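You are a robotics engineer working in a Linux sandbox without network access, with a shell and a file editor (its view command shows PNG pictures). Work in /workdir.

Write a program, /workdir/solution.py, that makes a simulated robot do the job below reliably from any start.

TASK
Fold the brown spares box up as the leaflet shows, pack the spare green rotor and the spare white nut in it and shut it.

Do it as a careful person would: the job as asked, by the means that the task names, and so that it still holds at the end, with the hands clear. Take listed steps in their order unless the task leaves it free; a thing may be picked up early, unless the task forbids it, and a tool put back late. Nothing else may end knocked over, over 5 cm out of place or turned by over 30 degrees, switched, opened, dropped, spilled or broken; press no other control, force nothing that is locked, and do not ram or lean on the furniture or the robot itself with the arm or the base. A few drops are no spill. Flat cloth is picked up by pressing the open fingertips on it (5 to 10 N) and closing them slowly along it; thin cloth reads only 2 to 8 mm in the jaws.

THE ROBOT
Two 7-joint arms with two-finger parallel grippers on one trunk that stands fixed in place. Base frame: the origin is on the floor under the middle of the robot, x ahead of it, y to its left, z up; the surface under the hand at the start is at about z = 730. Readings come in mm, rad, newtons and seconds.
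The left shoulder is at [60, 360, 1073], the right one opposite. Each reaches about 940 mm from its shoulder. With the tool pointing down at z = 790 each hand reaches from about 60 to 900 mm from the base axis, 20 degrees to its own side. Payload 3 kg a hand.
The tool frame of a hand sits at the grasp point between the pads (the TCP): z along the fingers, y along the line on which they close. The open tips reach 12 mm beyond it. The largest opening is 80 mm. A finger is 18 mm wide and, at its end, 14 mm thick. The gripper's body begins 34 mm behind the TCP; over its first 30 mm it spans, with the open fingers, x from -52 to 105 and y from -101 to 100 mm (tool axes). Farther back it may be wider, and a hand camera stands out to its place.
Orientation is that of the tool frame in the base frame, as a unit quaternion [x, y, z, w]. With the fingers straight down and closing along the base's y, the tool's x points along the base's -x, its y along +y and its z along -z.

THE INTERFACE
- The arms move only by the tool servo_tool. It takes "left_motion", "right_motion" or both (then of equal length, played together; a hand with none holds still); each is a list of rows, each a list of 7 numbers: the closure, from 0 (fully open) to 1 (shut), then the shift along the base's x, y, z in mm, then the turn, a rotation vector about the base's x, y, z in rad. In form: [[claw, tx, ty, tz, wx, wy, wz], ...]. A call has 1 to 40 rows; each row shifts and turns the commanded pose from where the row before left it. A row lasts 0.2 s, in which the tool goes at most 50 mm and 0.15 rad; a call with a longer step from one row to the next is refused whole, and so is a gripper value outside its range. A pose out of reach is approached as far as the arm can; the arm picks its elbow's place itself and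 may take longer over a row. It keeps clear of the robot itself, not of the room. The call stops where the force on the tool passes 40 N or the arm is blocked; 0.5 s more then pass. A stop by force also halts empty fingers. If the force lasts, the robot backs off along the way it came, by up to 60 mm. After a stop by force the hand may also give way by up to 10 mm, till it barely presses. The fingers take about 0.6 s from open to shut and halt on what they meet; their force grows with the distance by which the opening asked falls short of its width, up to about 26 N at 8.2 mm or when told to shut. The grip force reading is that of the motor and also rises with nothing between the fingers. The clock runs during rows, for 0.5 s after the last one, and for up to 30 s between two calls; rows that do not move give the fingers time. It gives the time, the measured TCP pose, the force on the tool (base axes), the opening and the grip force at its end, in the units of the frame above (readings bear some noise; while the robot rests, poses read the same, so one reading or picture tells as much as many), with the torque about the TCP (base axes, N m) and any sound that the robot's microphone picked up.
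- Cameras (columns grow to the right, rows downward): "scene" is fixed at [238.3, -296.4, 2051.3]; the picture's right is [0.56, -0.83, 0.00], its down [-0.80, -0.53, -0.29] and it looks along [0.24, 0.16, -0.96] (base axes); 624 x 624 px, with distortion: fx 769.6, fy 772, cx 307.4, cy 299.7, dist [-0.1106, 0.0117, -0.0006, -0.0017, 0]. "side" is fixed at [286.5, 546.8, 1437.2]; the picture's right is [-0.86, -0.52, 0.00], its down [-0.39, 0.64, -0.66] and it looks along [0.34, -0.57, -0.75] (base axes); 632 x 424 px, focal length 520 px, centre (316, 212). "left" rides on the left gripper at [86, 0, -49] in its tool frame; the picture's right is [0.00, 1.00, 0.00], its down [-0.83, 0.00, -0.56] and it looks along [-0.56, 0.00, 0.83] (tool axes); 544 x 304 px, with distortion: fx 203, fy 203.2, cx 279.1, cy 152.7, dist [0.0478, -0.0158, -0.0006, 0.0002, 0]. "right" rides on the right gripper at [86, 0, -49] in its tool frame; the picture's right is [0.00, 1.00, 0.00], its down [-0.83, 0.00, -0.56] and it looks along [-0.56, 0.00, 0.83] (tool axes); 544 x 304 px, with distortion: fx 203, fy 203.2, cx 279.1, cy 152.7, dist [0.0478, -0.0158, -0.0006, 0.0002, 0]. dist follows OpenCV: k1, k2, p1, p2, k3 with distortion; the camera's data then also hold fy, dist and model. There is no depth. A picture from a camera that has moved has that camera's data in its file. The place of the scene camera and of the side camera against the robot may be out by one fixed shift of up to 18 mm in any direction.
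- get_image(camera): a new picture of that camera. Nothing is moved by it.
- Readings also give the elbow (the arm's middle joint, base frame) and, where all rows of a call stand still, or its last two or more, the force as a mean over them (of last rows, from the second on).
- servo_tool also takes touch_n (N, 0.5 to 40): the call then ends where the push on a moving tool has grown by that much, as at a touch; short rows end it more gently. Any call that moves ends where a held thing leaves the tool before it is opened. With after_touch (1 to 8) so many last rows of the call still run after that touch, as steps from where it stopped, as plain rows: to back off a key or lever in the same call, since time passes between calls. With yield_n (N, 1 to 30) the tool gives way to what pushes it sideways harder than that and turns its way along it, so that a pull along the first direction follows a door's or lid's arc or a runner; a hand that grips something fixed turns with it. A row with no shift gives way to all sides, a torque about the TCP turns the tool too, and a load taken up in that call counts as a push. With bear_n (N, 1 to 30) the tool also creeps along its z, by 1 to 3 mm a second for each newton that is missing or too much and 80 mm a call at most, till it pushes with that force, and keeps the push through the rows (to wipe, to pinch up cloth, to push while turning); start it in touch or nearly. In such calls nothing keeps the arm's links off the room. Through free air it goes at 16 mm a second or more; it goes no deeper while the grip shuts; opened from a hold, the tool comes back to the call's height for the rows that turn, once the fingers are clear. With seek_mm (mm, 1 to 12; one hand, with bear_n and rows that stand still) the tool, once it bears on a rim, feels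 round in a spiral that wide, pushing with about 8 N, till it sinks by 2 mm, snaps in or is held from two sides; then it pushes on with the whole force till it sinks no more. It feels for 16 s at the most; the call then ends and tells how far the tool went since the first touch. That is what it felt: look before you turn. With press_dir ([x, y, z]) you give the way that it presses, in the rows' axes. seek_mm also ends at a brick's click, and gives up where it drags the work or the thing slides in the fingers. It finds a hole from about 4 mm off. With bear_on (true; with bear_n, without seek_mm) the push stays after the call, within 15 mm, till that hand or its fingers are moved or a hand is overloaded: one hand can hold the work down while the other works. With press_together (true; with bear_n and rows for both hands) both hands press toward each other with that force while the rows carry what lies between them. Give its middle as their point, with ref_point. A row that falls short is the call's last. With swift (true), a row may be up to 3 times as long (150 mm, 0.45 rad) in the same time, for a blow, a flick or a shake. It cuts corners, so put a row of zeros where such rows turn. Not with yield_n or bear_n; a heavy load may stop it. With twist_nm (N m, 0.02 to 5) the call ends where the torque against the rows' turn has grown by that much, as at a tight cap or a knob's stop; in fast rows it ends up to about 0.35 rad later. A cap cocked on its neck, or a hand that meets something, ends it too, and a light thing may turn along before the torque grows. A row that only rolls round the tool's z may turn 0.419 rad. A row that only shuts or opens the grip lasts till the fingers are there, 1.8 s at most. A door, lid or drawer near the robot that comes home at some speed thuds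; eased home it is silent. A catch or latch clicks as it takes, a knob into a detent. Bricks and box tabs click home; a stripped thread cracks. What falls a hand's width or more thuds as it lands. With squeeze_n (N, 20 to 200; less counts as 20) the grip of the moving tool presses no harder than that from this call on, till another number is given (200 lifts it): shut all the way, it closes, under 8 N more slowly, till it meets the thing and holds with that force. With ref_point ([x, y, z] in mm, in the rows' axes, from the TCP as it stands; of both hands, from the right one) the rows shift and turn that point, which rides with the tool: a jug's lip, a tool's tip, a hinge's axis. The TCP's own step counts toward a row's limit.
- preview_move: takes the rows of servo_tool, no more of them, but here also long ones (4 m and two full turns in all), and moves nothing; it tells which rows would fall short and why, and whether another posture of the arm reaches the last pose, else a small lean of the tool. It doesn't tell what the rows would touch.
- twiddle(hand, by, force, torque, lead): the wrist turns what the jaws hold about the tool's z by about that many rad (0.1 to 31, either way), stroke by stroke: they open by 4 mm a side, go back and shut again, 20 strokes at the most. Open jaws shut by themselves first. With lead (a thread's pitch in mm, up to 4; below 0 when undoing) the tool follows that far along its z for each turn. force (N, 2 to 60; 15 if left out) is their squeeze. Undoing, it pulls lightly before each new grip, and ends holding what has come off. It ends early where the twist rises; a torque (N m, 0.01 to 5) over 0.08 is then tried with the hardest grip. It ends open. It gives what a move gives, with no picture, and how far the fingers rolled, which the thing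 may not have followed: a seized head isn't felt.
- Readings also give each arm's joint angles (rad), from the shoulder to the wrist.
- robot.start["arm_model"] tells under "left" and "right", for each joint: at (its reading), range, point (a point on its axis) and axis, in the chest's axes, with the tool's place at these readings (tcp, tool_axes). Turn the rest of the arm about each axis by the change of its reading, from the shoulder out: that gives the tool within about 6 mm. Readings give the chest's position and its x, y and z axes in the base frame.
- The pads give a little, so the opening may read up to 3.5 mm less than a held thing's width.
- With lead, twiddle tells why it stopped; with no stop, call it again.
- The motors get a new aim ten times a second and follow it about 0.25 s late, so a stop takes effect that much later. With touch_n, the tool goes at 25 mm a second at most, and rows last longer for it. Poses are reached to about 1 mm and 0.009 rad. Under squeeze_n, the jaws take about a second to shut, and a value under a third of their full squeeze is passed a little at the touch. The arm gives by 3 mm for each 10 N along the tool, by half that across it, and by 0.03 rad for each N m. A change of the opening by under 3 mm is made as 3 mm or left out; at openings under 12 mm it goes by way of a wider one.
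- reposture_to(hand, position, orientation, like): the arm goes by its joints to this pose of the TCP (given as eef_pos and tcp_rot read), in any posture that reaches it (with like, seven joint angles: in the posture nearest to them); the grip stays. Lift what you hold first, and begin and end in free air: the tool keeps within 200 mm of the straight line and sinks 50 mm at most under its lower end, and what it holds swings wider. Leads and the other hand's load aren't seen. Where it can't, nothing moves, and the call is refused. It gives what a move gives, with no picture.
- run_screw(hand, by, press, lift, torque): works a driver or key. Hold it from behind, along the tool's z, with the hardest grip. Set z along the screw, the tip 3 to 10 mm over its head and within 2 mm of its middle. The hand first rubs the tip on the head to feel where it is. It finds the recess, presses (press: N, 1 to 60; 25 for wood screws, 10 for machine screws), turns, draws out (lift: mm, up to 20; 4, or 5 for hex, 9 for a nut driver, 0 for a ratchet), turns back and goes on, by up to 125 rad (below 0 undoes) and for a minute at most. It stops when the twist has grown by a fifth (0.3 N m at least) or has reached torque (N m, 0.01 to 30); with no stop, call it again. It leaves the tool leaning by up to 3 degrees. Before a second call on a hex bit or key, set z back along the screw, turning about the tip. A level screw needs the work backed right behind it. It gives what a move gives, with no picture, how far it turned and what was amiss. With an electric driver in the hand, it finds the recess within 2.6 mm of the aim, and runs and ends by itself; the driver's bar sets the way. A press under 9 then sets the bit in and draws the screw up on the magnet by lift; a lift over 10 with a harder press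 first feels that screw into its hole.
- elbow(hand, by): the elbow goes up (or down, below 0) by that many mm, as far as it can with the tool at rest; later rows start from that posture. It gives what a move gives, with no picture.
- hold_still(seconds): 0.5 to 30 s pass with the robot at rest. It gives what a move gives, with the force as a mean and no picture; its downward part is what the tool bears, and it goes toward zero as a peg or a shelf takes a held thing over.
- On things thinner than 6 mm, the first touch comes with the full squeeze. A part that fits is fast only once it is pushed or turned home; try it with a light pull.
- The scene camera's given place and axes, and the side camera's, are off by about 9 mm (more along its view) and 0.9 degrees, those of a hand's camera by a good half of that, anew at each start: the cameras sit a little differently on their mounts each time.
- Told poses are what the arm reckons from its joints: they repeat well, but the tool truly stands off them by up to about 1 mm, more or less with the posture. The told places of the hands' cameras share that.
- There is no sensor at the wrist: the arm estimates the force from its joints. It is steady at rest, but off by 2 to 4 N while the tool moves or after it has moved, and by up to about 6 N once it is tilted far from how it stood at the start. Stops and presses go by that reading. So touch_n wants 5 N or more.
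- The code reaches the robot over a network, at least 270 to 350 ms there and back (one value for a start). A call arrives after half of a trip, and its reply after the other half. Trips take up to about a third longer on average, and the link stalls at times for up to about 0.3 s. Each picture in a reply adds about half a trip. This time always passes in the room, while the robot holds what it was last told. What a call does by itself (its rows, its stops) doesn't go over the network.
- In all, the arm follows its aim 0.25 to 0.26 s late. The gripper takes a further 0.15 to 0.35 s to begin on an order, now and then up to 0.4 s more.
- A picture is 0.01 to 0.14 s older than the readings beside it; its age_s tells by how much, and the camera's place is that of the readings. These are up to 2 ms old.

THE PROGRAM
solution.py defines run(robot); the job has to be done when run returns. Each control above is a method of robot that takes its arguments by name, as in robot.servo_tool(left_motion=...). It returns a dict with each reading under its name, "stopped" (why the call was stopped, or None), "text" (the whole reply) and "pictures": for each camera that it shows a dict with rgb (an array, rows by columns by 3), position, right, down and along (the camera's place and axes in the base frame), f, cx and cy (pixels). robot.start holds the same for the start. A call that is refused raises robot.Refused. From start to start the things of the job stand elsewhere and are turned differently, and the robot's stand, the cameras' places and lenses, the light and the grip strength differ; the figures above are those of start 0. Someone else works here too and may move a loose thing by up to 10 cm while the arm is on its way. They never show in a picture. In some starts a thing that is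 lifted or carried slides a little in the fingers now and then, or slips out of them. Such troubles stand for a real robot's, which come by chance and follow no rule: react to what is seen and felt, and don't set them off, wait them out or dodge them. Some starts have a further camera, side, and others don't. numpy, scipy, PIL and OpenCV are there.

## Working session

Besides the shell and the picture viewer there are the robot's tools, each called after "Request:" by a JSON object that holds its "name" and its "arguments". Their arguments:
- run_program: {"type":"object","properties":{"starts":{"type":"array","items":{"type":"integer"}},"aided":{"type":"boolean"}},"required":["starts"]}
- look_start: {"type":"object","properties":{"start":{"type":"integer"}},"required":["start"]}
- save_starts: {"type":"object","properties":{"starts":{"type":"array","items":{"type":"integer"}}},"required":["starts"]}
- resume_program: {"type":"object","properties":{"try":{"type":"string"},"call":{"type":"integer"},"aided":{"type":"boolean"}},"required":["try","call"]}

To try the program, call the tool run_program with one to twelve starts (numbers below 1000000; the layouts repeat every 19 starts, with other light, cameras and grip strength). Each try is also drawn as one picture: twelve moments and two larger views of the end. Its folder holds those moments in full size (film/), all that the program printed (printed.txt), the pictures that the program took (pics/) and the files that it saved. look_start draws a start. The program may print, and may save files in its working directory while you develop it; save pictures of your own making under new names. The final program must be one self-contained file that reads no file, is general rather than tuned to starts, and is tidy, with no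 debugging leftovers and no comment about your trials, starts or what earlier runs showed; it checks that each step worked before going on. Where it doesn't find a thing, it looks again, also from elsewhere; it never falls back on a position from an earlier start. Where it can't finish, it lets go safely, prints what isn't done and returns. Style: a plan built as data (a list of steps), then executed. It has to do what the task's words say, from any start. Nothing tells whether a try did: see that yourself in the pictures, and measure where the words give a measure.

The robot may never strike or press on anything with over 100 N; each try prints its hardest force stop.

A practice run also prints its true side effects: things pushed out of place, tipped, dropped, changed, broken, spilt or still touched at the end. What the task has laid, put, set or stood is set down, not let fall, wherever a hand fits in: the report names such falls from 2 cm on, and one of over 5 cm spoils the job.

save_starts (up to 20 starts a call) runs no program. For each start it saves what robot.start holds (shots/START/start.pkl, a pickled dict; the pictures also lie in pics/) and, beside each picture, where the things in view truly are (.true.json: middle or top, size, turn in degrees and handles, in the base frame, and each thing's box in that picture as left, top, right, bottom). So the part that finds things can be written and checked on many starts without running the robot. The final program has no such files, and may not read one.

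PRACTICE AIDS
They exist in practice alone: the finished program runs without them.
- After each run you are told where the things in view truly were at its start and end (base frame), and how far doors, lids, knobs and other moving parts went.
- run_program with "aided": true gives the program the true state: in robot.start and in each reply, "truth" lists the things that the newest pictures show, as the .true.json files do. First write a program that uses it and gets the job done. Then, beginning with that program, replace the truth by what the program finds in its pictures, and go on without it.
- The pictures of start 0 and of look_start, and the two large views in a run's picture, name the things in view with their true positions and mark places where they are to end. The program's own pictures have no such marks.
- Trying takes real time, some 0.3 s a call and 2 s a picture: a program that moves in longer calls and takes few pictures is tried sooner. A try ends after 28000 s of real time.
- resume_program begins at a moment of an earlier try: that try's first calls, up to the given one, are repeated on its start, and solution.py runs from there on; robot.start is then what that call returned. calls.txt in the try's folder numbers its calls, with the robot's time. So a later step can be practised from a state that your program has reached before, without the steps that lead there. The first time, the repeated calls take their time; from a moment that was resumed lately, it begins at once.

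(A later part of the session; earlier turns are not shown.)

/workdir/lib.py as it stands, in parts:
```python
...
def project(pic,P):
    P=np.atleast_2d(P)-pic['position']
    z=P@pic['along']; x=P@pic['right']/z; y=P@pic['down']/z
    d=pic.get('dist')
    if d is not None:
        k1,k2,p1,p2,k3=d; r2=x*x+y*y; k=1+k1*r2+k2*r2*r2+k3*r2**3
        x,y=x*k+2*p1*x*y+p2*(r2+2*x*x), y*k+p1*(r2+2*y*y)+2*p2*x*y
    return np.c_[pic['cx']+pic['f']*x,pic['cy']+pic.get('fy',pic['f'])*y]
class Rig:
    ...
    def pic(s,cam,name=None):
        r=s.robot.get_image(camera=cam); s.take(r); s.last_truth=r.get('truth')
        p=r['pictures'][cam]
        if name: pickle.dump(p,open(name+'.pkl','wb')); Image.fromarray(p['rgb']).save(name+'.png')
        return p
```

Request:
{"name": "run_program", "arguments": {"starts": [0], "aided": true}}

```text
start 0: the program ran to its end; ended at 45 s after 30 calls; force stops 0; side effects: none; picture: runs/003_start0/film.png
truly, at the start (base frame, mm): brown spares box middle [541.0, -29.0, 731.0], turned -7.0 degrees; spare green rotor middle [562.0, -396.0, 746.0], turned -139.0 degrees; brown spares box inside top [541.0, -27.0, 733.0], turned -7.0 degrees; spare white nut middle [550.0, -301.0, 743.0], turned -169.0 degrees; brown spares box right side middle [661.0, -43.0, 731.0], turned to 0.0 degrees (shut 90.0, open 0.0); brown spares box right back ear middle [674.0, 69.0, 731.0], turned to 0.0 degrees (shut 90.0, open 0.0); brown spares box back wall middle [554.0, 83.0, 731.0], turned to -0.0 degrees (shut 90.0, open 0.0); brown spares box right front ear middle [647.0, -157.0, 731.0], turned to -0.0 degrees (shut 90.0, open 0.0); brown spares box front wall middle [528.0, -142.0, 731.0], turned to -0.0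 degrees (shut 90.0, open 0.0); brown spares box wall top middle [525.0, -169.0, 731.0], turned to -0.0 degrees (shut 90.0, open 0.0); brown spares box left side middle [421.0, -15.0, 731.0], turned to 0.0 degrees (shut 90.0, open 0.0); brown spares box right lid wing middle [677.0, 181.0, 731.0], turned to 0.0 degrees (shut 90.0, open 0.0); spares box leaflet middle [903.0, -4.0, 863.0], turned -87.0 degrees; brown spares box lid middle [567.0, 191.0, 731.0], turned to 0.0 degrees (shut 90.0, open 0.0); brown spares box inner wall middle [521.0, -196.0, 731.0], turned to 0.0 degrees (shut 90.0, open 0.0); brown spares box left back ear middle [435.0, 97.0, 731.0], turned to 0.0 degrees (shut 90.0, open 0.0)
truly, at the end (base frame, mm): brown spares box middle [541.0, -29.0, 731.0], turned -7.0 degrees; spare green rotor middle [562.0, -396.0, 746.0], turned -139.0 degrees; brown spares box inside top [541.0, -27.0, 733.0], turned -7.0 degrees; spare white nut middle [550.0, -301.0, 743.0], turned -169.0 degrees; brown spares box left back ear middle [435.0, 97.0, 731.0], turned to 0.0 degrees (shut 90.0, open 0.0); brown spares box left side middle [421.0, -15.0, 731.0], turned to 0.0 degrees (shut 90.0, open 0.0); brown spares box back wall middle [554.0, 83.0, 731.0], turned to -0.0 degrees (shut 90.0, open 0.0); brown spares box left lid wing middle [458.0, 207.0, 731.0], turned to 0.0 degrees (shut 90.0, open 0.0); brown spares box left front ear middle [408.0, -129.0, 731.0], turned to -0.0 degrees (shut 90.0, open 0.0); brown spares box front wall middle [528.0, -142.0, 731.0], turned to -0.0 degrees (shut 90.0, open 0.0); brown spares box wall top middle [525.0, -169.0, 731.0], turned to -0.0 degrees (shut 90.0, open 0.0); brown spares box right side middle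 [661.0, -43.0, 731.0], turned to 0.0 degrees (shut 90.0, open 0.0); brown spares box inner wall middle [521.0, -196.0, 731.0], turned to 0.0 degrees (shut 90.0, open 0.0); brown spares box lid middle [567.0, 191.0, 731.0], turned to 0.0 degrees (shut 90.0, open 0.0); brown spares box right front ear middle [647.0, -157.0, 731.0], turned to -0.0 degrees (shut 90.0, open 0.0); brown spares box right back ear middle [674.0, 69.0, 731.0], turned to 0.0 degrees (shut 90.0, open 0.0)
truly, parts that move: brown spares box right side turns from 90 (shut) to 0 (open) degrees: 0 at the start, 0 to 0 on the way, 0 at the end; brown spares box right back ear turns from 90 (shut) to 0 (open) degrees: 0 at the start, 0 to 0 on the way, 0 at the end; brown spares box back wall turns from 90 (shut) to 0 (open) degrees: -0 at the start, -0 to -0 on the way, -0 at the end; brown spares box right front ear turns from 90 (shut) to 0 (open) degrees: -0 at the start, -0 to -0 on the way, -0 at the end; brown spares box front wall turns from 90 (shut) to 0 (open) degrees: -0 at the start, -0 to -0 on the way, -0 at the end; brown spares box wall top turns from 90 (shut) to 0 (open) degrees: -0 at the start, -0 to -0 on the way, -0 at the end; brown spares box left side turns from 90 (shut) to 0 (open) degrees: 0 at the start, 0 to 0 on the way, 0 at the end; brown spares box right lid wing turns from 90 (shut) to 0 (open) degrees: 0 at the start, 0 to 0 on the way, 0 at the end
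left [539.3 253.3 812.3] err [-0.1 -0.3  0. ] [-4.  -1.6 -0.1] None [-2.3, -1.8, 0.1]
left [698.1 233.8 812.3] err [ 0.1 -0.8  0.3] [-0.2 -1.9 -1.2] None [-3.2, -1.6, 0.5]
left [523.4 124.3 812.3] err [ 0.2 -1.1 -0.4] [-0.3 -3.8 -1.3] None [-0.7, -0.9, 0.9]
left [682.3 104.8 812.3] err [ 0.8 -0.3  0.7] [ 0.4 -1.9  0.7] None [-3.0, -1.8, -0.4]
left [505.2 -24.6 812.3] err [ 0.3 -0.6  0. ] [ 2.2 -3.9  0. ] None [-0.5, -0.3, -1.0]
left [664.  -44.1 812.3] err [-41.    5.2   0.1] [ 1.7 -2.  -1.8] None [-2.0, -0.6, 0.2]
left [ 486.9 -173.5  812.3] err [-41.7   4.6  -0.4] [ 1.6 -3.9 -1.9] None [-1.6, -1.2, -1.2]
left [ 645.7 -193.   812.3] err [-126.8   15.7   -0.2] [ 1.7 -2.  -1.8] None [-2.3, -0.5, -1.6]
left [591.9  25.2 972.3] err [-125.8   15.     0.6] [ 0.4 -1.9  0.7] None [-1.2, -0.6, -1.2]
left [520, 100, 1000] err [-125.9   15.3   -0.3] [-6. -4. -4.] None [-0.4, -1.2, 1.1]
right [520, -300, 1000] err [0.  0.9 0.3] [-7.1  4.2  2.8] None [-2.6, -1.7, -3.7]
right [ 520.   -41.3 1043.9] err [-0.1  0.1  1.2] [-1.4  5.7 -1.8] None [0.8, 0.5, -5.7]
left [520, 100, 1000] err [-126.8   16.1   -0.2] [0.  2.8 0. ] None [-0.4, -1.9, 1.3]
left [520, 100, 1000] err [-126.8   16.    -0.2] [0.  2.8 0. ] None [-0.4, -1.9, 1.2]
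left [520, 100, 1000] err [-126.8   16.    -0.2] [0.  2.8 0. ] None [-0.4, -1.7, 1.3]
left [520, 30, 1000] err [-126.7   15.6    0.8] [4.2 1.4 0. ] None [-1.9, -0.2, 1.6]
```

```bash
cd /workdir; ls runs
```

```text
002_start0
003_start0
```

```bash
cd /workdir; cat > my/ortho.py <<'E'
import sys; sys.path.insert(0,'/workdir')
from lib import *
def ortho(pic,c,yaw,ext=(-170,170,-220,370),s=3,z=732.6):
    u=np.arange(ext[0],ext[1],1/s); v=np.arange(ext[2],ext[3],1/s)
    V,U=np.meshgrid(v,u)
    a=np.radians(yaw)
    P=np.stack([c[0]+U*np.cos(a)-V*np.sin(a),c[1]+U*np.sin(a)+V*np.cos(a),U*0+z],-1).reshape(-1,3)
    q=project(pic,P).reshape(*U.shape,2).astype('f4')
    D=P-pic['position']; bad=((D@pic['along'])/np.linalg.norm(D,axis=1)<0.5).reshape(U.shape); q[bad]=-10
    return cv2.remap(pic['rgb'],q[...,0],q[...,1],cv2.INTER_CUBIC)
if __name__=='__main__':
    acc=None
    ims=[];ds=[]
    for k in range(8):
        p=pickle.load(open(f'runs/003_start0/top{k}.pkl','rb'))
        o=ortho(p,[541,-29],-7); ims.append(o)
        a=np.radians(-7); d=p['position'][:2]-[541,-29]; cu,cv=d[0]*np.cos(a)+d[1]*np.sin(a),-d[0]*np.sin(a)+d[1]*np.cos(a)
        V,U=np.meshgrid(np.arange(-220,370,1/3),np.arange(-170,170,1/3))
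        ds.append(np.hypot((U-cu+15)*1.5,V-cv)+1e4*(o.sum(2)==0))
    j=np.argmin(ds,0); out=np.zeros_like(ims[0])
    for k in range(8): out[j==k]=ims[k][j==k]
    out=np.clip(out*2.0,0,255).astype('uint8')
    for v in range(-200,370,50): cv2.putText(out,str(v),((v+220)*3,20),0,0.5,(255,255,0)); cv2.line(out,((v+220)*3,0),((v+220)*3,25),(255,255,0))
    for u in range(-150,170,50): cv2.putText(out,str(u),(0,(u+170)*3),0,0.5,(255,255,0)); cv2.line(out,(0,(u+170)*3),(25,(u+170)*3),(255,255,0))
    Image.fromarray(out).save('my/a.png')
    W=Image.new('RGB',(2176,1216))
    for j in range(4):
        W.paste(Image.open(f'runs/003_start0/grip{j}.png').resize((1088,608),Image.LANCZOS),((j%2)*1088,(j//2)*608))
    W.save('my/b.png')
E
python3 my/ortho.py
```

```text
(no output)
```

View /workdir/my/a.png

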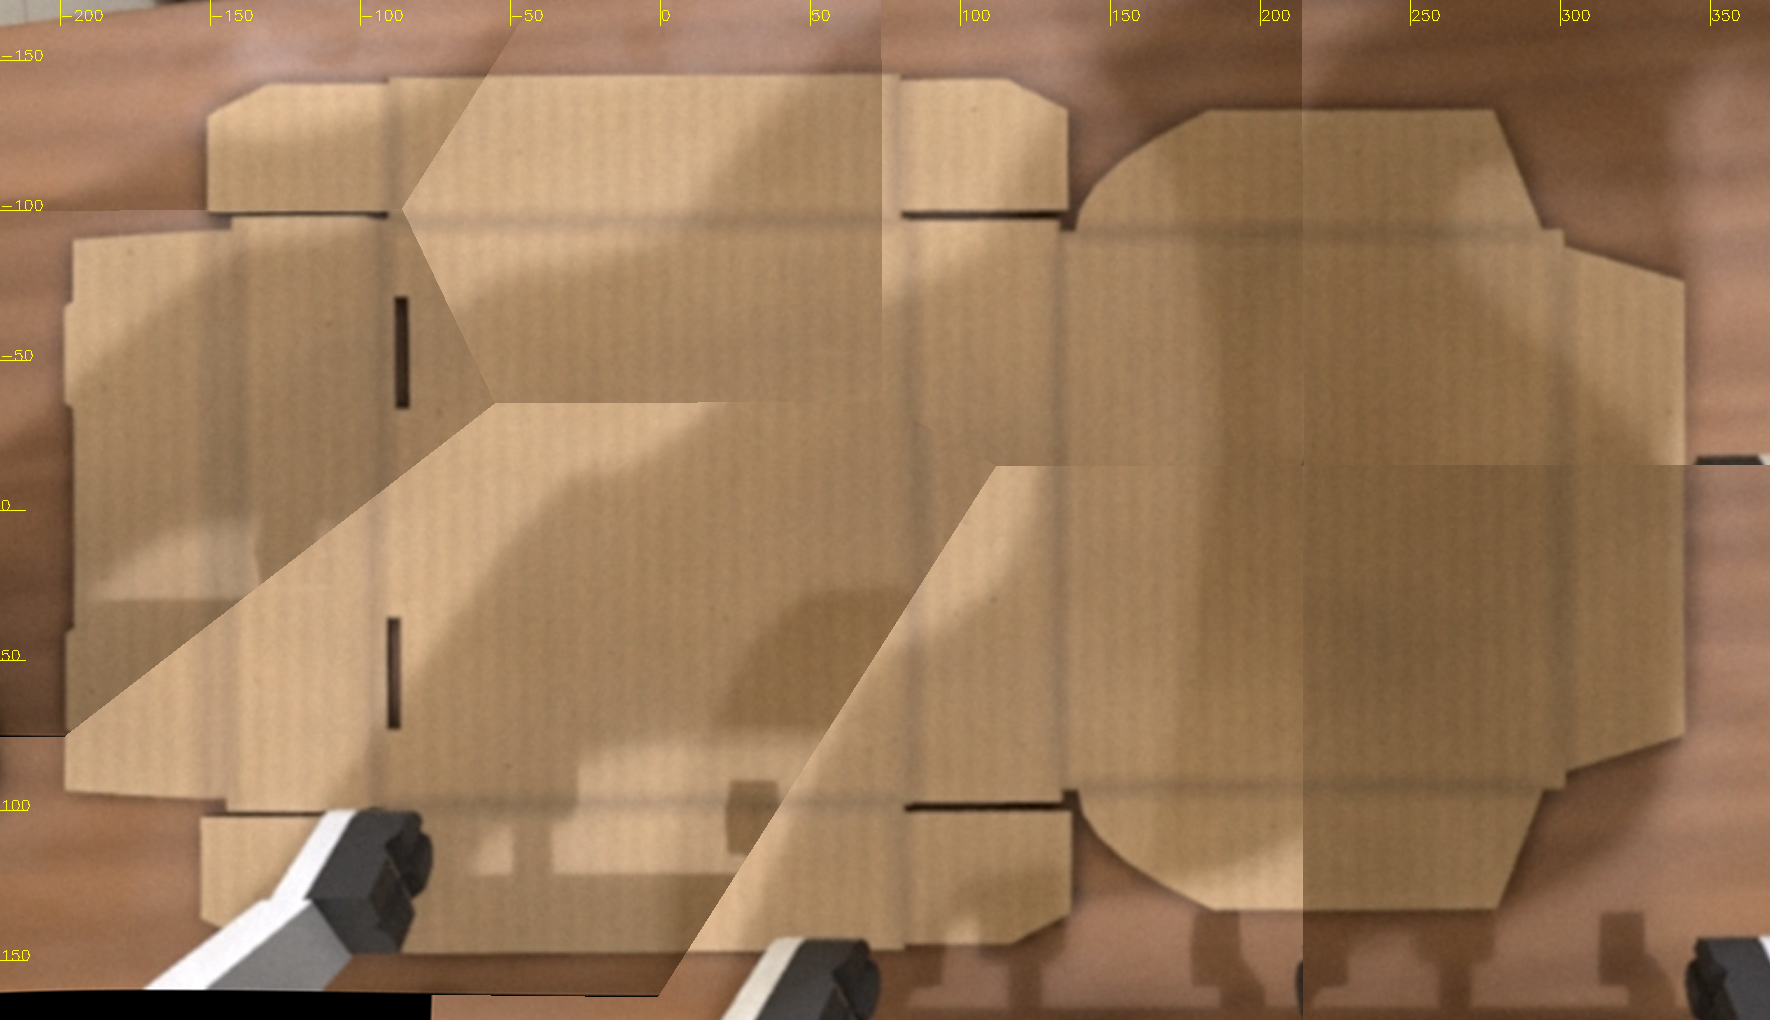

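View /workdir/my/b.png

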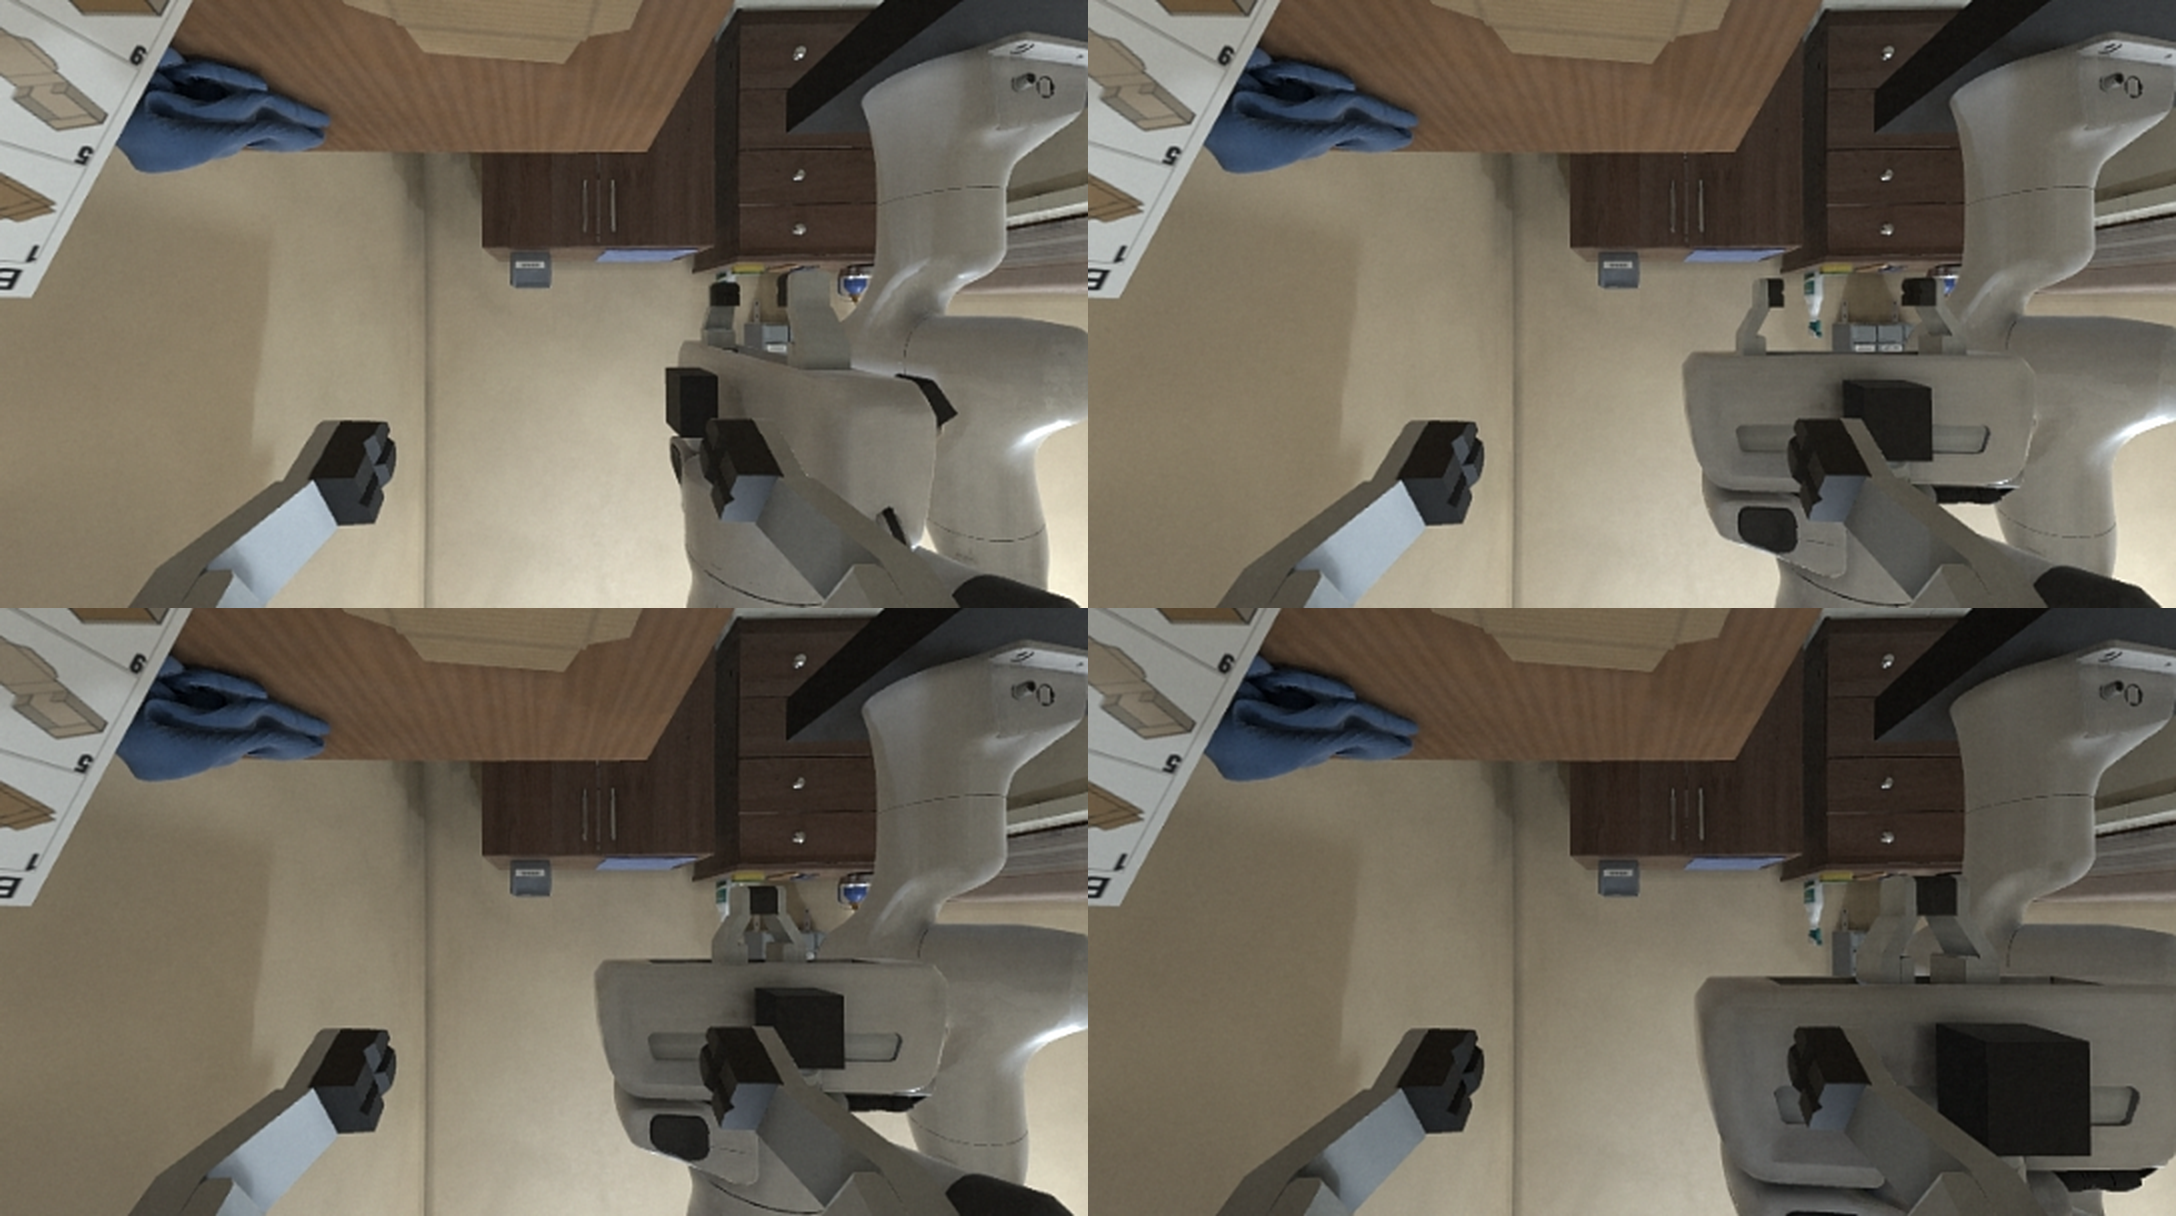

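```bash
cd /workdir; cat > lib.py <<'E'
import numpy as np, pickle, cv2, json
from scipy.spatial.transform import Rotation as Ro, Slerp
from PIL import Image
np.set_printoptions(precision=1,suppress=True,linewidth=200)
rad=np.radians
def sind(a): return np.sin(np.radians(a))
def cosd(a): return np.cos(np.radians(a))
def unit(v):
    v=np.array(v,float); return v/np.linalg.norm(v)
def frame(z,y=None,x=None):
    z=unit(z)
    if y is not None:
        y=np.array(y,float); y=unit(y-z*(y@z)); return Ro.from_matrix(np.c_[np.cross(y,z),y,z])
    x=np.array(x,float); x=unit(x-z*(x@z)); return Ro.from_matrix(np.c_[x,np.cross(z,x),z])
def project(pic,P):
    P=np.atleast_2d(P)-pic['position']
    z=P@pic['along']; x=P@pic['right']/z; y=P@pic['down']/z
    d=pic.get('dist')
    if d is not None:
        k1,k2,p1,p2,k3=d; r2=x*x+y*y; k=1+k1*r2+k2*r2*r2+k3*r2**3
        x,y=x*k+2*p1*x*y+p2*(r2+2*x*x), y*k+p1*(r2+2*y*y)+2*p2*x*y
    return np.c_[pic['cx']+pic['f']*x,pic['cy']+pic.get('fy',pic['f'])*y]
HANDS=('left','right')
SHORT={'left side':'LS','right side':'RS','left front ear':'LF','right front ear':'RF','left back ear':'LB','right back ear':'RB','front wall':'FW','wall top':'WT','inner wall':'IW','back wall':'BW','lid':'LID','left lid wing':'LW','right lid wing':'RW','lid flap':'FL'}
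class Rig:
    def __init__(s,robot):
        s.robot=robot; s.r=robot.start; s.truth={}; s.n=0; s.fresh={}
        s.cmd={h:s.meas(h) for h in HANDS}
        s.g={h:float(np.clip(round(1-s.r[h+'_gripper_width']/80,2),0,1)) for h in HANDS}
        s.take(s.r); s.c=np.zeros(3); s.Rb=Ro.identity()
    def take(s,r):
        s.fresh={}
        for t in r.get('truth') or []:
            n=t['name'].replace('brown spares box ',''); n=SHORT.get(n,n); s.truth[n]=t; s.fresh[n]=t
    def boxtruth(s,z0=730.):
        b=s.truth['brown spares box']; s.c=np.array([*b['centre'][:2],z0]); s.Rb=Ro.from_euler('z',b['yaw'],degrees=True)
    def meas(s,h): return np.array(s.r[h+'_eef_pos'],float), Ro.from_quat(s.r[h+'_tcp_rot'])
    def W(s,p,R=None):
        q=s.c+s.Rb.apply(np.array(p,float))
        return q if R is None else (q,s.Rb*R)
    def B(s,p): return s.Rb.inv().apply(np.array(p,float)-s.c)
    def pic(s,cam,name=None):
        r=s.robot.get_image(camera=cam); s.take(r)
        p=r['pictures'][cam]
        if name: pickle.dump(p,open(name+'.pkl','wb')); Image.fromarray(p['rgb']).save(name+'.png')
        return p
    def angles(s):
        b=s.fresh.get('brown spares box')
        return ' '.join(f"{n}={s.fresh[n]['now']:.0f}" for n in SHORT.values() if n in s.fresh)+(f" box={s.B(b['centre'])} yaw={b['yaw']} tilt={b['tilt']}" if b else '')
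    def state(s,hs=HANDS):
        o=''
        for h in hs:
            m=s.meas(h); o+=f" {h[0].upper()} {s.B(m[0])} e{s.Rb.inv().apply(m[0]-s.cmd[h][0])} F{s.Rb.inv().apply(s.r[h+'_force'])} w{s.r[h+'_gripper_width']}"
        return o
    def play(s,paths,step=40,turn=0.12,tag='',quiet=False,**kw):
        """paths: hand -> list of (pos,R,g) in the base frame; equal length"""
        n=len(next(iter(paths.values()))); rows={h:[] for h in paths}; cur={h:s.cmd[h] for h in paths}; ends={h:[] for h in paths}
        for i in range(n):
            k=1
            for h in paths:
                p,R,g=paths[h][i]; d=p-cur[h][0]; w=(R*cur[h][1].inv()).as_rotvec()
                k=max(k,int(np.ceil(np.linalg.norm(d)/step-1e-6)),int(np.ceil(np.linalg.norm(w)/turn-1e-6)))
            for h in paths:
                p,R,g=paths[h][i]; d=p-cur[h][0]; w=(R*cur[h][1].inv()).as_rotvec()
                if g is not None: s.g[h]=g
                for j in range(k):
                    rows[h].append([float(s.g[h]),*map(float,d/k),*map(float,w/k)]); ends[h].append((cur[h][0]+d*(j+1)/k,Ro.from_rotvec(w*(j+1)/k)*cur[h][1]))
                cur[h]=(p,R)
        N=len(next(iter(rows.values())))
        for a in range(0,N,40):
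            r=s.robot.servo_tool(**{h+'_motion':rows[h][a:a+40] for h in paths},**kw); s.r=r; s.take(r); s.n+=1
            for h in paths: s.cmd[h]=ends[h][min(N,a+40)-1]
            extra=[l for l in r['text'].split('\n') if not l.startswith(('t:','left_','right_','chest ','left joints allow','right joints allow'))]
            if not quiet or extra or r['stopped']: print(f"[{r['t']:.0f}] {tag}",s.state(list(paths)),r['stopped'] or '',*extra)
            bad=False
            for h in paths:
                m=s.meas(h)
                if r['stopped'] or 'bear_n' in kw or np.linalg.norm(m[0]-s.cmd[h][0])>12 or (m[1]*s.cmd[h][1].inv()).magnitude()>0.1: s.cmd[h]=m; bad=True
            if bad and 'bear_n' not in kw: break
        return r
    def go(s,h,*pts,**kw):
        """pts in box frame: (p,R,g)"""
        return s.play({h:[(*s.W(p,R),g) for p,R,g in pts]},**kw)
    def go2(s,L,Rr,**kw):
        return s.play({'left':[(*s.W(p,R),g) for p,R,g in L],'right':[(*s.W(p,R),g) for p,R,g in Rr]},**kw)
    def here(s,h): return s.B(s.cmd[h][0]), s.Rb.inv()*s.cmd[h][1]
    def rel(s,h,d,g=None,**kw):
        p,R=s.here(h); return s.go(h,(p+np.array(d,float),R,g),**kw)
E
cat > solution.py <<'E'
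import sys; sys.path.insert(0,'/workdir')
from lib import *
def run(robot):
    G=Rig(robot); G.boxtruth()
    D=[0,0,-1]
    RL=frame(D,x=[-1,0,0])
    G.go('left',([-165,30,150],RL,1),([-165,30,25],RL,1))
    G.rel('left',[0,0,-20],touch_n=6,step=2,tag='touch')
    for i in range(2): G.rel('left',[0,0,0],tag='zero')
    G.go('left',([-165,30,20],RL,1))
    for z in [14,13,12,11,10,9,8,8,9,10,11,12,13,14]:
        G.go('left',([-165,30,z],RL,1),tag=f'z{z}')
    print(G.r.keys(), G.r.get('truth'))
    G.go('left',([-165,30,100],RL,1))
    RR=frame([0,sind(20),-cosd(20)],x=[0,-1,0])
    G.go('right',([0,-200,150],RR,1),([20,-60,100],RR,1),([20,-60,25],RR,1))
    G.rel('right',[0,0,-20],touch_n=6,step=2,tag='touch')
    G.rel('right',[0,0,-2],tag='press')
    G.pic('scene'); print(G.angles())
    G.pic('side'); print(G.angles())
E
```

```text
(no output)
```

Request:
{"name": "run_program", "arguments": {"starts": [0], "aided": true}}

```text
start 0: the program ran to its end; ended at 33 s after 25 calls; force stops 0; side effects: spares box is still touched; picture: runs/004_start0/film.png
truly, at the start (base frame, mm): brown spares box middle [541.0, -29.0, 731.0], turned -7.0 degrees; spare green rotor middle [562.0, -396.0, 746.0], turned -139.0 degrees; brown spares box inside top [541.0, -27.0, 733.0], turned -7.0 degrees; spare white nut middle [550.0, -301.0, 743.0], turned -169.0 degrees; brown spares box right side middle [661.0, -43.0, 731.0], turned to 0.0 degrees (shut 90.0, open 0.0); brown spares box right back ear middle [674.0, 69.0, 731.0], turned to 0.0 degrees (shut 90.0, open 0.0); brown spares box back wall middle [554.0, 83.0, 731.0], turned to -0.0 degrees (shut 90.0, open 0.0); brown spares box right front ear middle [647.0, -157.0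, 731.0], turned to -0.0 degrees (shut 90.0, open 0.0); brown spares box front wall middle [528.0, -142.0, 731.0], turned to -0.0 degrees (shut 90.0, open 0.0); brown spares box wall top middle [525.0, -169.0, 731.0], turned to -0.0 degrees (shut 90.0, open 0.0); brown spares box left side middle [421.0, -15.0, 731.0], turned to 0.0 degrees (shut 90.0, open 0.0); brown spares box right lid wing middle [677.0, 181.0, 731.0], turned to 0.0 degrees (shut 90.0, open 0.0); spares box leaflet middle [903.0, -4.0, 863.0], turned -87.0 degrees; brown spares box lid middle [567.0, 191.0, 731.0], turned to 0.0 degrees (shut 90.0, open 0.0); brown spares box inner wall middle [521.0, -196.0, 731.0], turned to 0.0 degrees (shut 90.0, open 0.0); brown spares box left back ear middle [435.0, 97.0, 731.0], turned to 0.0 degrees (shut 90.0, open 0.0)
truly, at the end (base frame, mm): brown spares box middle [541.0, -29.0, 731.0], turned -7.0 degrees; spare green rotor middle [562.0, -396.0, 746.0], turned -139.0 degrees; brown spares box inside top [541.0, -28.0, 733.0], turned -7.0 degrees; spare white nut middle [550.0, -301.0, 743.0], turned -169.0 degrees; brown spares box front wall middle [528.0, -142.0, 732.0], turned to 0.0 degrees (shut 90.0, open 0.0); brown spares box wall top middle [525.0, -169.0, 732.0], turned to -0.0 degrees (shut 90.0, open 0.0); brown spares box inner wall middle [522.0, -196.0, 732.0], turned to -0.0 degrees (shut 90.0, open 0.0); brown spares box left side middle [421.0, -15.0, 732.0], turned to 0.0 degrees (shut 90.0, open 0.0); brown spares box right front ear middle [647.0, -157.0, 732.0], turned to 0.0 degrees (shut 90.0, open 0.0); brown spares box right side middle [661.0, -43.0, 732.0], turned to 0.0 degrees (shut 90.0, open 0.0); brown spares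 box left back ear middle [435.0, 97.0, 732.0], turned to 0.0 degrees (shut 90.0, open 0.0); brown spares box left front ear middle [408.0, -129.0, 732.0], turned to 0.0 degrees (shut 90.0, open 0.0); brown spares box back wall middle [555.0, 83.0, 731.0], turned to -0.0 degrees (shut 90.0, open 0.0); brown spares box right back ear middle [674.0, 69.0, 732.0], turned to 0.0 degrees (shut 90.0, open 0.0); brown spares box left lid wing middle [458.0, 207.0, 732.0], turned to 0.0 degrees (shut 90.0, open 0.0); brown spares box lid middle [567.0, 191.0, 731.0], turned to 0.0 degrees (shut 90.0, open 0.0)
truly, parts that move: brown spares box right side turns from 90 (shut) to 0 (open) degrees: 0 at the start, 0 to 0 on the way, 0 at the end; brown spares box right back ear turns from 90 (shut) to 0 (open) degrees: 0 at the start, 0 to 0 on the way, 0 at the end; brown spares box back wall turns from 90 (shut) to 0 (open) degrees: -0 at the start, -0 to -0 on the way, -0 at the end; brown spares box right front ear turns from 90 (shut) to 0 (open) degrees: -0 at the start, -0 to -0 on the way, 0 at the end; brown spares box front wall turns from 90 (shut) to 0 (open) degrees: -0 at the start, -0 to -0 on the way, 0 at the end; brown spares box wall top turns from 90 (shut) to 0 (open) degrees: -0 at the start, -0 to -0 on the way, -0 at the end; brown spares box left side turns from 90 (shut) to 0 (open) degrees: 0 at the start, 0 to 0 on the way, 0 at the end; brown spares box right lid wing turns from 90 (shut) to 0 (open) degrees: 0 at the start, 0 to 0 on the way, 0 at the end
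en': [90.0, 0.0]}, {'name': 'brown spares box left lid wing', 'centre': [458.0, 207.0, 731.0], 'handles': [[446.0, 219.0, 731.0]], 'moves': 'turns', 'axis': [0.12, 0.99, 0.0], 'pivot': [476.0, 202.0, 731.0], 'now': 0.0, 'shut_open': [90.0, 0.0]}, {'name': 'brown spares box front wall', 'centre': [528.0, -142.0, 731.0], 'moves': 'turns', 'axis': [-0.99, 0.12, 0.0], 'pivot': [531.0, -118.0, 731.0], 'now': -0.0, 'shut_open': [90.0, 0.0]}, {'name': 'brown spares box wall top', 'centre': [525.0, -169.0, 731.0], 'moves': 'turns', 'axis': [-0.99, 0.12, 0.0], 'pivot': [525.0, -165.0, 731.0], 'now': -0.0, 'shut_open': [90.0, 0.0]}, {'name': 'brown spares box lid', 'centre': [567.0, 191.0, 731.0], 'moves': 'turns', 'axis': [0.99, -0.12, 0.0], 'pivot': [557.0, 107.0, 731.0], 'now': 0.0, 'shut_open': [90.0, 0.0]}, {'name': 'brown spares box inner wall', 'centre': [521.0, -196.0, 731.0], 'handles': [[520.0, -211.0, 731.0]], 'moves': 'turns', 'axis': [-0.99, 0.12, 0.0], 'pivot': [524.0, -172.0, 731.0], 'now': 0.0, 'shut_open': [90.0, 0.0]}, {'name': 'brown spares box right side', 'centre': [661.0, -43.0, 731.0], 'moves': 'turns', 'axis': [-0.12, -0.99, 0.0], 'pivot': [637.0, -40.0, 731.0], 'now': 0.0, 'shut_open': [90.0, 0.0]}, {'name': 'brown spares box right back ear', 'centre': [674.0, 69.0, 731.0], 'handles': [[672.0, 89.0, 731.0]], 'moves': 'turns', 'axis': [0.99, -0.12, 0.0], 'pivot': [672.0, 42.0, 731.0], 'now': 0.0, 'shut_open': [90.0, 0.0]}, {'name': 'brown spares box right front ear', 'centre': [647.0, -157.0, 731.0], 'handles': [[640.0, -180.0, 731.0]], 'moves': 'turns', 'axis': [-0.99, 0.12, 0.0], 'pivot': [651.0, -128.0, 731.0], 'now': -0.0, 'shut_open': [90.0, 0.0]}]
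[24]   L [-164.5   30.9  100.2] e[0.5 0.9 0.2] F[-1.2 -0.9 -0.8] w0.0 
[29]   R [ 19.1 -59.1  24.9] e[-0.9  0.9 -0.1] F[-0.1  3.2 -1.5] w0.0 
[31] touch  R [ 19.6 -59.9  17.5] e[-0.4  0.1 12.5] F[-0.   0.1 -4.4] w0.0 stopped in row 6 (right hand): the force on the tool changed by as much as was asked; the commanded pose now lies on the row's line, as far along as the tool got stopped in row 6 (right hand): the force on the tool changed by as much as was asked; the commanded pose now lies on the row's line, as far along as the tool got
[32] press  R [ 19.6 -59.9  17.4] e[0.  0.  1.9] F[-1.2 -0.3 -0.4] w0.0 
LS=0 RS=0 LF=0 RF=0 LB=0 RB=0 FW=0 WT=-0 IW=-0 BW=-0 LID=0 LW=0 box=[0. 0. 1.] yaw=-7.0 tilt=0
LS=0 RS=0 LF=0 RF=0 LB=0 RB=0 FW=0 WT=-0 IW=-0 BW=-0 LID=0 LW=0 box=[0. 0. 1.] yaw=-7.0 tilt=0
```

```bash
cd /workdir; cut -c1-330 runs/004_start0/printed.txt
```

```text
[3]   L [-165.3   30.    24.8] e[-0.3 -0.  -0.2] F[-0.4 -0.3  0.6] w0.0 
[5] touch  L [-165.2   29.9   11.7] e[-0.2 -0.1  6.7] F[-2.2 -2.2  2. ] w0.0 stopped in row 8 (left hand): the force on the tool changed by as much as was asked; the commanded pose now lies on the row's line, as far along as the tool got stopped in row 8 (left hand): the force on the tool changed by as much as was asked; the com
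[6] zero  L [-165.1   29.9   11.7] e[0.1 0.  0. ] F[-2.1 -2.   2.2] w0.0 
[8] zero  L [-165.1   29.9   11.7] e[0.1 0.  0. ] F[-2.2 -2.   2. ] w0.0 
[8]   L [-164.5   30.1   19.9] e[ 0.5  0.1 -0.1] F[-1.3 -2.   0.3] w0.0 
[10] z14  L [-164.6   29.8   13.9] e[ 0.4 -0.2 -0.1] F[-0.6 -0.9  0.5] w0.0 
[11] z13  L [-164.8   29.9   12.7] e[ 0.2 -0.1 -0.3] F[-0.4 -1.3  1. ] w0.0 
[12] z12  L [-164.7   30.    11.9] e[ 0.3 -0.  -0.1] F[-0.5 -1.9  0.7] w0.0 
[13] z11  L [-164.6   29.9   11.8] e[ 0.4 -0.1  0.8] F[-0.9 -1.7  3.3] w0.0 
[14] z10  L [-164.6   29.9   11.7] e[ 0.4 -0.1  1.7] F[-1.6 -1.   6.2] w0.0 
[15] z9  L [-164.6   29.9   11.7] e[ 0.4 -0.1  2.7] F[-2.6 -0.4  8.6] w0.0 
[16] z8  L [-164.6   29.9   11.7] e[ 0.4 -0.1  3.7] F[-2.9  0.3 11.5] w0.0 
[17] z8  L [-164.6   29.9   11.7] e[ 0.4 -0.1  3.7] F[-3.3  0.4 11.8] w0.0 
[18] z9  L [-164.6   29.9   11.7] e[ 0.4 -0.1  2.7] F[-2.5 -0.4  8.6] w0.0 
[19] z10  L [-164.6   29.9   11.7] e[ 0.4 -0.1  1.7] F[-2.  -0.9  6.2] w0.0 
[20] z11  L [-164.6   29.9   11.7] e[ 0.4 -0.1  0.7] F[-1.1 -1.8  3.4] w0.0 
[21] z12  L [-164.7   30.    11.8] e[ 0.3 -0.  -0.2] F[-0.7 -2.2  0.5] w0.0 
[22] z13  L [-164.5   29.8   12.7] e[ 0.5 -0.2 -0.3] F[-1.  -2.2  0.4] w0.0 
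[23] z14  L [-164.6   30.    13.9] e[ 0.4 -0.  -0.1] F[-1.  -2.6  0. ] w0.0 
dict_keys(['stopped', 'text', 't', 'left_eef_pos', 'left_tcp_rot', 'left_force', 'left_ft_torque', 'left_gripper_width', 'left_finger_force', 'left_joint angles', 'left_elbow', 'right_eef_pos', 'right_tcp_rot', 'right_force', 'right_ft_torque', 'right_gripper_width', 'right_finger_force', 'right_joint angles', 'right_elbow', "le
[24]   L [-164.5   30.9  100.2] e[0.5 0.9 0.2] F[-1.2 -0.9 -0.8] w0.0 
[29]   R [ 19.1 -59.1  24.9] e[-0.9  0.9 -0.1] F[-0.1  3.2 -1.5] w0.0 
[31] touch  R [ 19.6 -59.9  17.5] e[-0.4  0.1 12.5] F[-0.   0.1 -4.4] w0.0 stopped in row 6 (right hand): the force on the tool changed by as much as was asked; the commanded pose now lies on the row's line, as far along as the tool got stopped in row 6 (right hand): the force on the tool changed by as much as was asked; the com
[32] press  R [ 19.6 -59.9  17.4] e[0.  0.  1.9] F[-1.2 -0.3 -0.4] w0.0 
LS=0 RS=0 LF=0 RF=0 LB=0 RB=0 FW=0 WT=-0 IW=-0 BW=-0 LID=0 LW=0 box=[0. 0. 1.] yaw=-7.0 tilt=0
LS=0 RS=0 LF=0 RF=0 LB=0 RB=0 FW=0 WT=-0 IW=-0 BW=-0 LID=0 LW=0 box=[0. 0. 1.] yaw=-7.0 tilt=0
```

```bash
cd /workdir; python3 - <<'E'
s=open('lib.py').read()
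s=s.replace("r['stopped'] or '',*extra)","*[x[:110] for x in extra],'|',s.angles())")
s=s.replace("return ' '.join(f\"{n}={s.fresh[n]['now']:.0f}\" for n in SHORT.values() if n in s.fresh)","return ' '.join(f\"{n}={s.fresh[n]['now']:.0f}\" for n in SHORT.values() if n in s.fresh and abs(s.fresh[n]['now'])>=0.5)")
s=s.replace("f\" box={s.B(b['centre'])} yaw={b['yaw']} tilt={b['tilt']}\"","f\" box={np.round(s.B(b['centre'])).astype(int)} y{b['yaw']:.0f} t{b['tilt']}\"")
open('lib.py','w').write(s)
E
cat > solution.py <<'E'
import sys; sys.path.insert(0,'/workdir')
from lib import *
def run(robot):
    G=Rig(robot); G.boxtruth()
    D=[0,0,-1]
    RL=frame(D,x=[-1,0,0])
    G.go('left',([-165,200,250],RL,1))
    G.pic('scene')
    G.go('left',([-165,0,150],RL,1),([-165,0,25],RL,1))
    RR=frame(D,x=[1,0,0])
    RR=frame(D,x=[0,-1,0])
    G.go('right',([0,-200,150],RR,1),([40,-40,100],RR,1),([40,-40,25],RR,1))
    G.go('right',([40,-40,10],RR,1),step=4)
    G.go('left',([-165,0,12],RL,1),step=4)
    for u in [-157,-155,-154,-153]:
        G.go('left',([u,0,12],RL,1),step=4,tag=f'u{u}')
    r=47.5
    def arc(th,r): return [-96.5-r*cosd(th)-9,0,12+r*sind(th)]
    for th in [3,6,10,15,20,30]:
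        G.go('left',(arc(th,r),RL,1),step=4,tag=f'th{th}')
    for u,z in [(-125,24),(-115,24),(-105,24),(-98,24)]:
        G.go('left',([u-9,0,z+12],RL,1),step=4,tag=f'u{u}')
    G.pic('scene'); G.pic('side')
    for u,z in [(-105,24),(-115,24),(-130,24),(-130,24),(-130,24),(-98,24),(-90,24),(-84,24),(-98,24),(-110,24),(-130,24),(-84,24),(-75,24),(-68,24),(-80,24),(-100,24),(-130,24)]:
        G.go('left',([u-9,0,z+12],RL,1),step=6,tag=f'u{u}')
    robot.hold_still(seconds=10)
    G.rel('left',[0,0,0])
E
```

```text
(no output)
```

Request:
{"name": "run_program", "arguments": {"starts": [0], "aided": true}}

```text
start 0: the program ran to its end; ended at 61 s after 41 calls; force stops 0; side effects: spares box is still touched; picture: runs/005_start0/film.png
truly, at the start (base frame, mm): brown spares box middle [541.0, -29.0, 731.0], turned -7.0 degrees; spare green rotor middle [562.0, -396.0, 746.0], turned -139.0 degrees; brown spares box inside top [541.0, -27.0, 733.0], turned -7.0 degrees; spare white nut middle [550.0, -301.0, 743.0], turned -169.0 degrees; brown spares box right side middle [661.0, -43.0, 731.0], turned to 0.0 degrees (shut 90.0, open 0.0); brown spares box right back ear middle [674.0, 69.0, 731.0], turned to 0.0 degrees (shut 90.0, open 0.0); brown spares box back wall middle [554.0, 83.0, 731.0], turned to -0.0 degrees (shut 90.0, open 0.0); brown spares box right front ear middle [647.0, -157.0, 731.0], turned to -0.0 degrees (shut 90.0, open 0.0); brown spares box front wall middle [528.0, -142.0, 731.0], turned to -0.0 degrees (shut 90.0, open 0.0); brown spares box wall top middle [525.0, -169.0, 731.0], turned to -0.0 degrees (shut 90.0, open 0.0); brown spares box left side middle [421.0, -15.0, 731.0], turned to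 0.0 degrees (shut 90.0, open 0.0); brown spares box right lid wing middle [677.0, 181.0, 731.0], turned to 0.0 degrees (shut 90.0, open 0.0); spares box leaflet middle [903.0, -4.0, 863.0], turned -87.0 degrees; brown spares box lid middle [567.0, 191.0, 731.0], turned to 0.0 degrees (shut 90.0, open 0.0); brown spares box inner wall middle [521.0, -196.0, 731.0], turned to 0.0 degrees (shut 90.0, open 0.0); brown spares box left back ear middle [435.0, 97.0, 731.0], turned to 0.0 degrees (shut 90.0, open 0.0)
truly, at the end (base frame, mm): brown spares box middle [542.0, -29.0, 731.0], turned -7.0 degrees; spare green rotor middle [562.0, -396.0, 746.0], turned -139.0 degrees; brown spares box inside top [542.0, -27.0, 733.0], turned -7.0 degrees; spare white nut middle [550.0, -301.0, 743.0], turned -169.0 degrees; brown spares box left side middle [422.0, -14.0, 732.0], turned to 0.0 degrees (shut 90.0, open 0.0); brown spares box front wall middle [529.0, -141.0, 731.0], turned to 0.0 degrees (shut 90.0, open 0.0); brown spares box right side middle [662.0, -43.0, 732.0], turned to 0.0 degrees (shut 90.0, open 0.0); brown spares box wall top middle [526.0, -168.0, 732.0], turned to -0.0 degrees (shut 90.0, open 0.0); brown spares box right front ear middle [648.0, -157.0, 732.0], turned to 0.0 degrees (shut 90.0, open 0.0); brown spares box left back ear middle [436.0, 98.0, 732.0], turned to 0.0 degrees (shut 90.0, open 0.0); brown spares box left front ear middle [409.0, -129.0, 732.0], turned to -0.0 degrees (shut 90.0, open 0.0); brown spares box inner wall middle [522.0, -195.0, 732.0], turned to -0.0 degrees (shut 90.0, open 0.0); brown spares box back wall middle [555.0, 84.0, 731.0], turned to 0.0 degrees (shut 90.0, open 0.0); brown spares box right back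 ear middle [675.0, 69.0, 732.0], turned to 0.0 degrees (shut 90.0, open 0.0); brown spares box left lid wing middle [458.0, 207.0, 732.0], turned to 0.0 degrees (shut 90.0, open 0.0); brown spares box lid middle [568.0, 191.0, 731.0], turned to -0.0 degrees (shut 90.0, open 0.0)
truly, parts that move: brown spares box right side turns from 90 (shut) to 0 (open) degrees: 0 at the start, 0 to 0 on the way, 0 at the end; brown spares box right back ear turns from 90 (shut) to 0 (open) degrees: 0 at the start, 0 to 0 on the way, 0 at the end; brown spares box back wall turns from 90 (shut) to 0 (open) degrees: -0 at the start, -0 to -0 on the way, 0 at the end; brown spares box right front ear turns from 90 (shut) to 0 (open) degrees: -0 at the start, -0 to -0 on the way, 0 at the end; brown spares box front wall turns from 90 (shut) to 0 (open) degrees: -0 at the start, -0 to -0 on the way, 0 at the end; brown spares box wall top turns from 90 (shut) to 0 (open) degrees: -0 at the start, -0 to -0 on the way, -0 at the end; brown spares box left side turns from 90 (shut) to 0 (open) degrees: 0 at the start, 0 to 0 on the way, 0 at the end; brown spares box right lid wing turns from 90 (shut) to 0 (open) degrees: 0 at the start, 0 to 0 on the way, 0 at the end
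the arm would meet the other arm; shor |  box=[1 0 1] y-7 t0
[39] u-90  L [-162.8   -0.6   14.7] e[-63.8  -0.6 -21.3] F[-1.4 -1.1 -1.1] w0.0 left hand out of reach, approached as far as the arm can: row 1 (row 1: the arm would meet the other arm; shor |  box=[1 0 1] y-7 t0
[40] u-84  L [-162.8   -0.6   14.7] e[-69.8  -0.6 -21.3] F[-1.2 -1.1 -1.1] w0.0 left hand out of reach, approached as far as the arm can: row 1 (row 1: the arm would meet the other arm; shor |  box=[1 0 1] y-7 t0
[41] u-98  L [-162.8   -0.6   14.7] e[-55.8  -0.6 -21.3] F[-1.2 -1.1 -1.1] w0.0 left hand out of reach, approached as far as the arm can: row 1 (row 1: the arm would meet the other arm; shor |  box=[1 0 1] y-7 t0
[42] u-110  L [-162.8   -0.6   14.7] e[-43.8  -0.6 -21.3] F[-1.1 -1.1 -1.1] w0.0 left hand out of reach, approached as far as the arm can: row 1 (row 1: the arm would meet the other arm; shor |  box=[1 0 1] y-7 t0
[43] u-130  L [-162.8   -0.6   14.7] e[-23.8  -0.6 -21.3] F[-1.2 -1.2 -1.1] w0.0 left hand out of reach, approached as far as the arm can: row 1 (row 1: the arm would meet the other arm; shor |  box=[1 0 1] y-7 t0
[44] u-84  L [-162.8   -0.6   14.7] e[-69.8  -0.6 -21.3] F[-1.2 -1.1 -1.1] w0.0 left hand out of reach, approached as far as the arm can: row 1 (row 1: the arm would meet the other arm; shor |  box=[1 0 1] y-7 t0
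[45] u-75  L [-162.8   -0.6   14.7] e[-78.8  -0.6 -21.3] F[-1.1 -1.2 -1. ] w0.0 left hand out of reach, approached as far as the arm can: row 1 (row 1: the arm would meet the other arm; shor |  box=[1 0 1] y-7 t0
[46] u-68  L [-162.8   -0.6   14.7] e[-85.8  -0.6 -21.3] F[-1.3 -1.2 -1.2] w0.0 left hand out of reach, approached as far as the arm can: row 1 (row 1: the arm would meet the other arm; shor |  box=[1 0 1] y-7 t0
[47] u-80  L [-162.8   -0.6   14.7] e[-73.8  -0.6 -21.3] F[-1.1 -1.1 -0.9] w0.0 left hand out of reach, approached as far as the arm can: row 1 (row 1: the arm would meet the other arm; shor |  box=[1 0 1] y-7 t0
[48] u-100  L [-162.8   -0.6   14.7] e[-53.8  -0.6 -21.3] F[-1.1 -0.9 -1. ] w0.0 left hand out of reach, approached as far as the arm can: row 1 (row 1: the arm would meet the other arm; shor |  box=[1 0 1] y-7 t0
[49] u-130  L [-162.8   -0.6   14.7] e[-23.8  -0.6 -21.3] F[-1.2 -1.3 -0.9] w0.0 left hand out of reach, approached as far as the arm can: row 1 (row 1: the arm would meet the other arm; shor |  box=[1 0 1] y-7 t0
[61]   L [-162.8   -0.6   14.7] e[-0. -0.  0.] F[-1.2 -1.1 -1.1] w0.0 |  box=[1 0 1] y-7 t0
```

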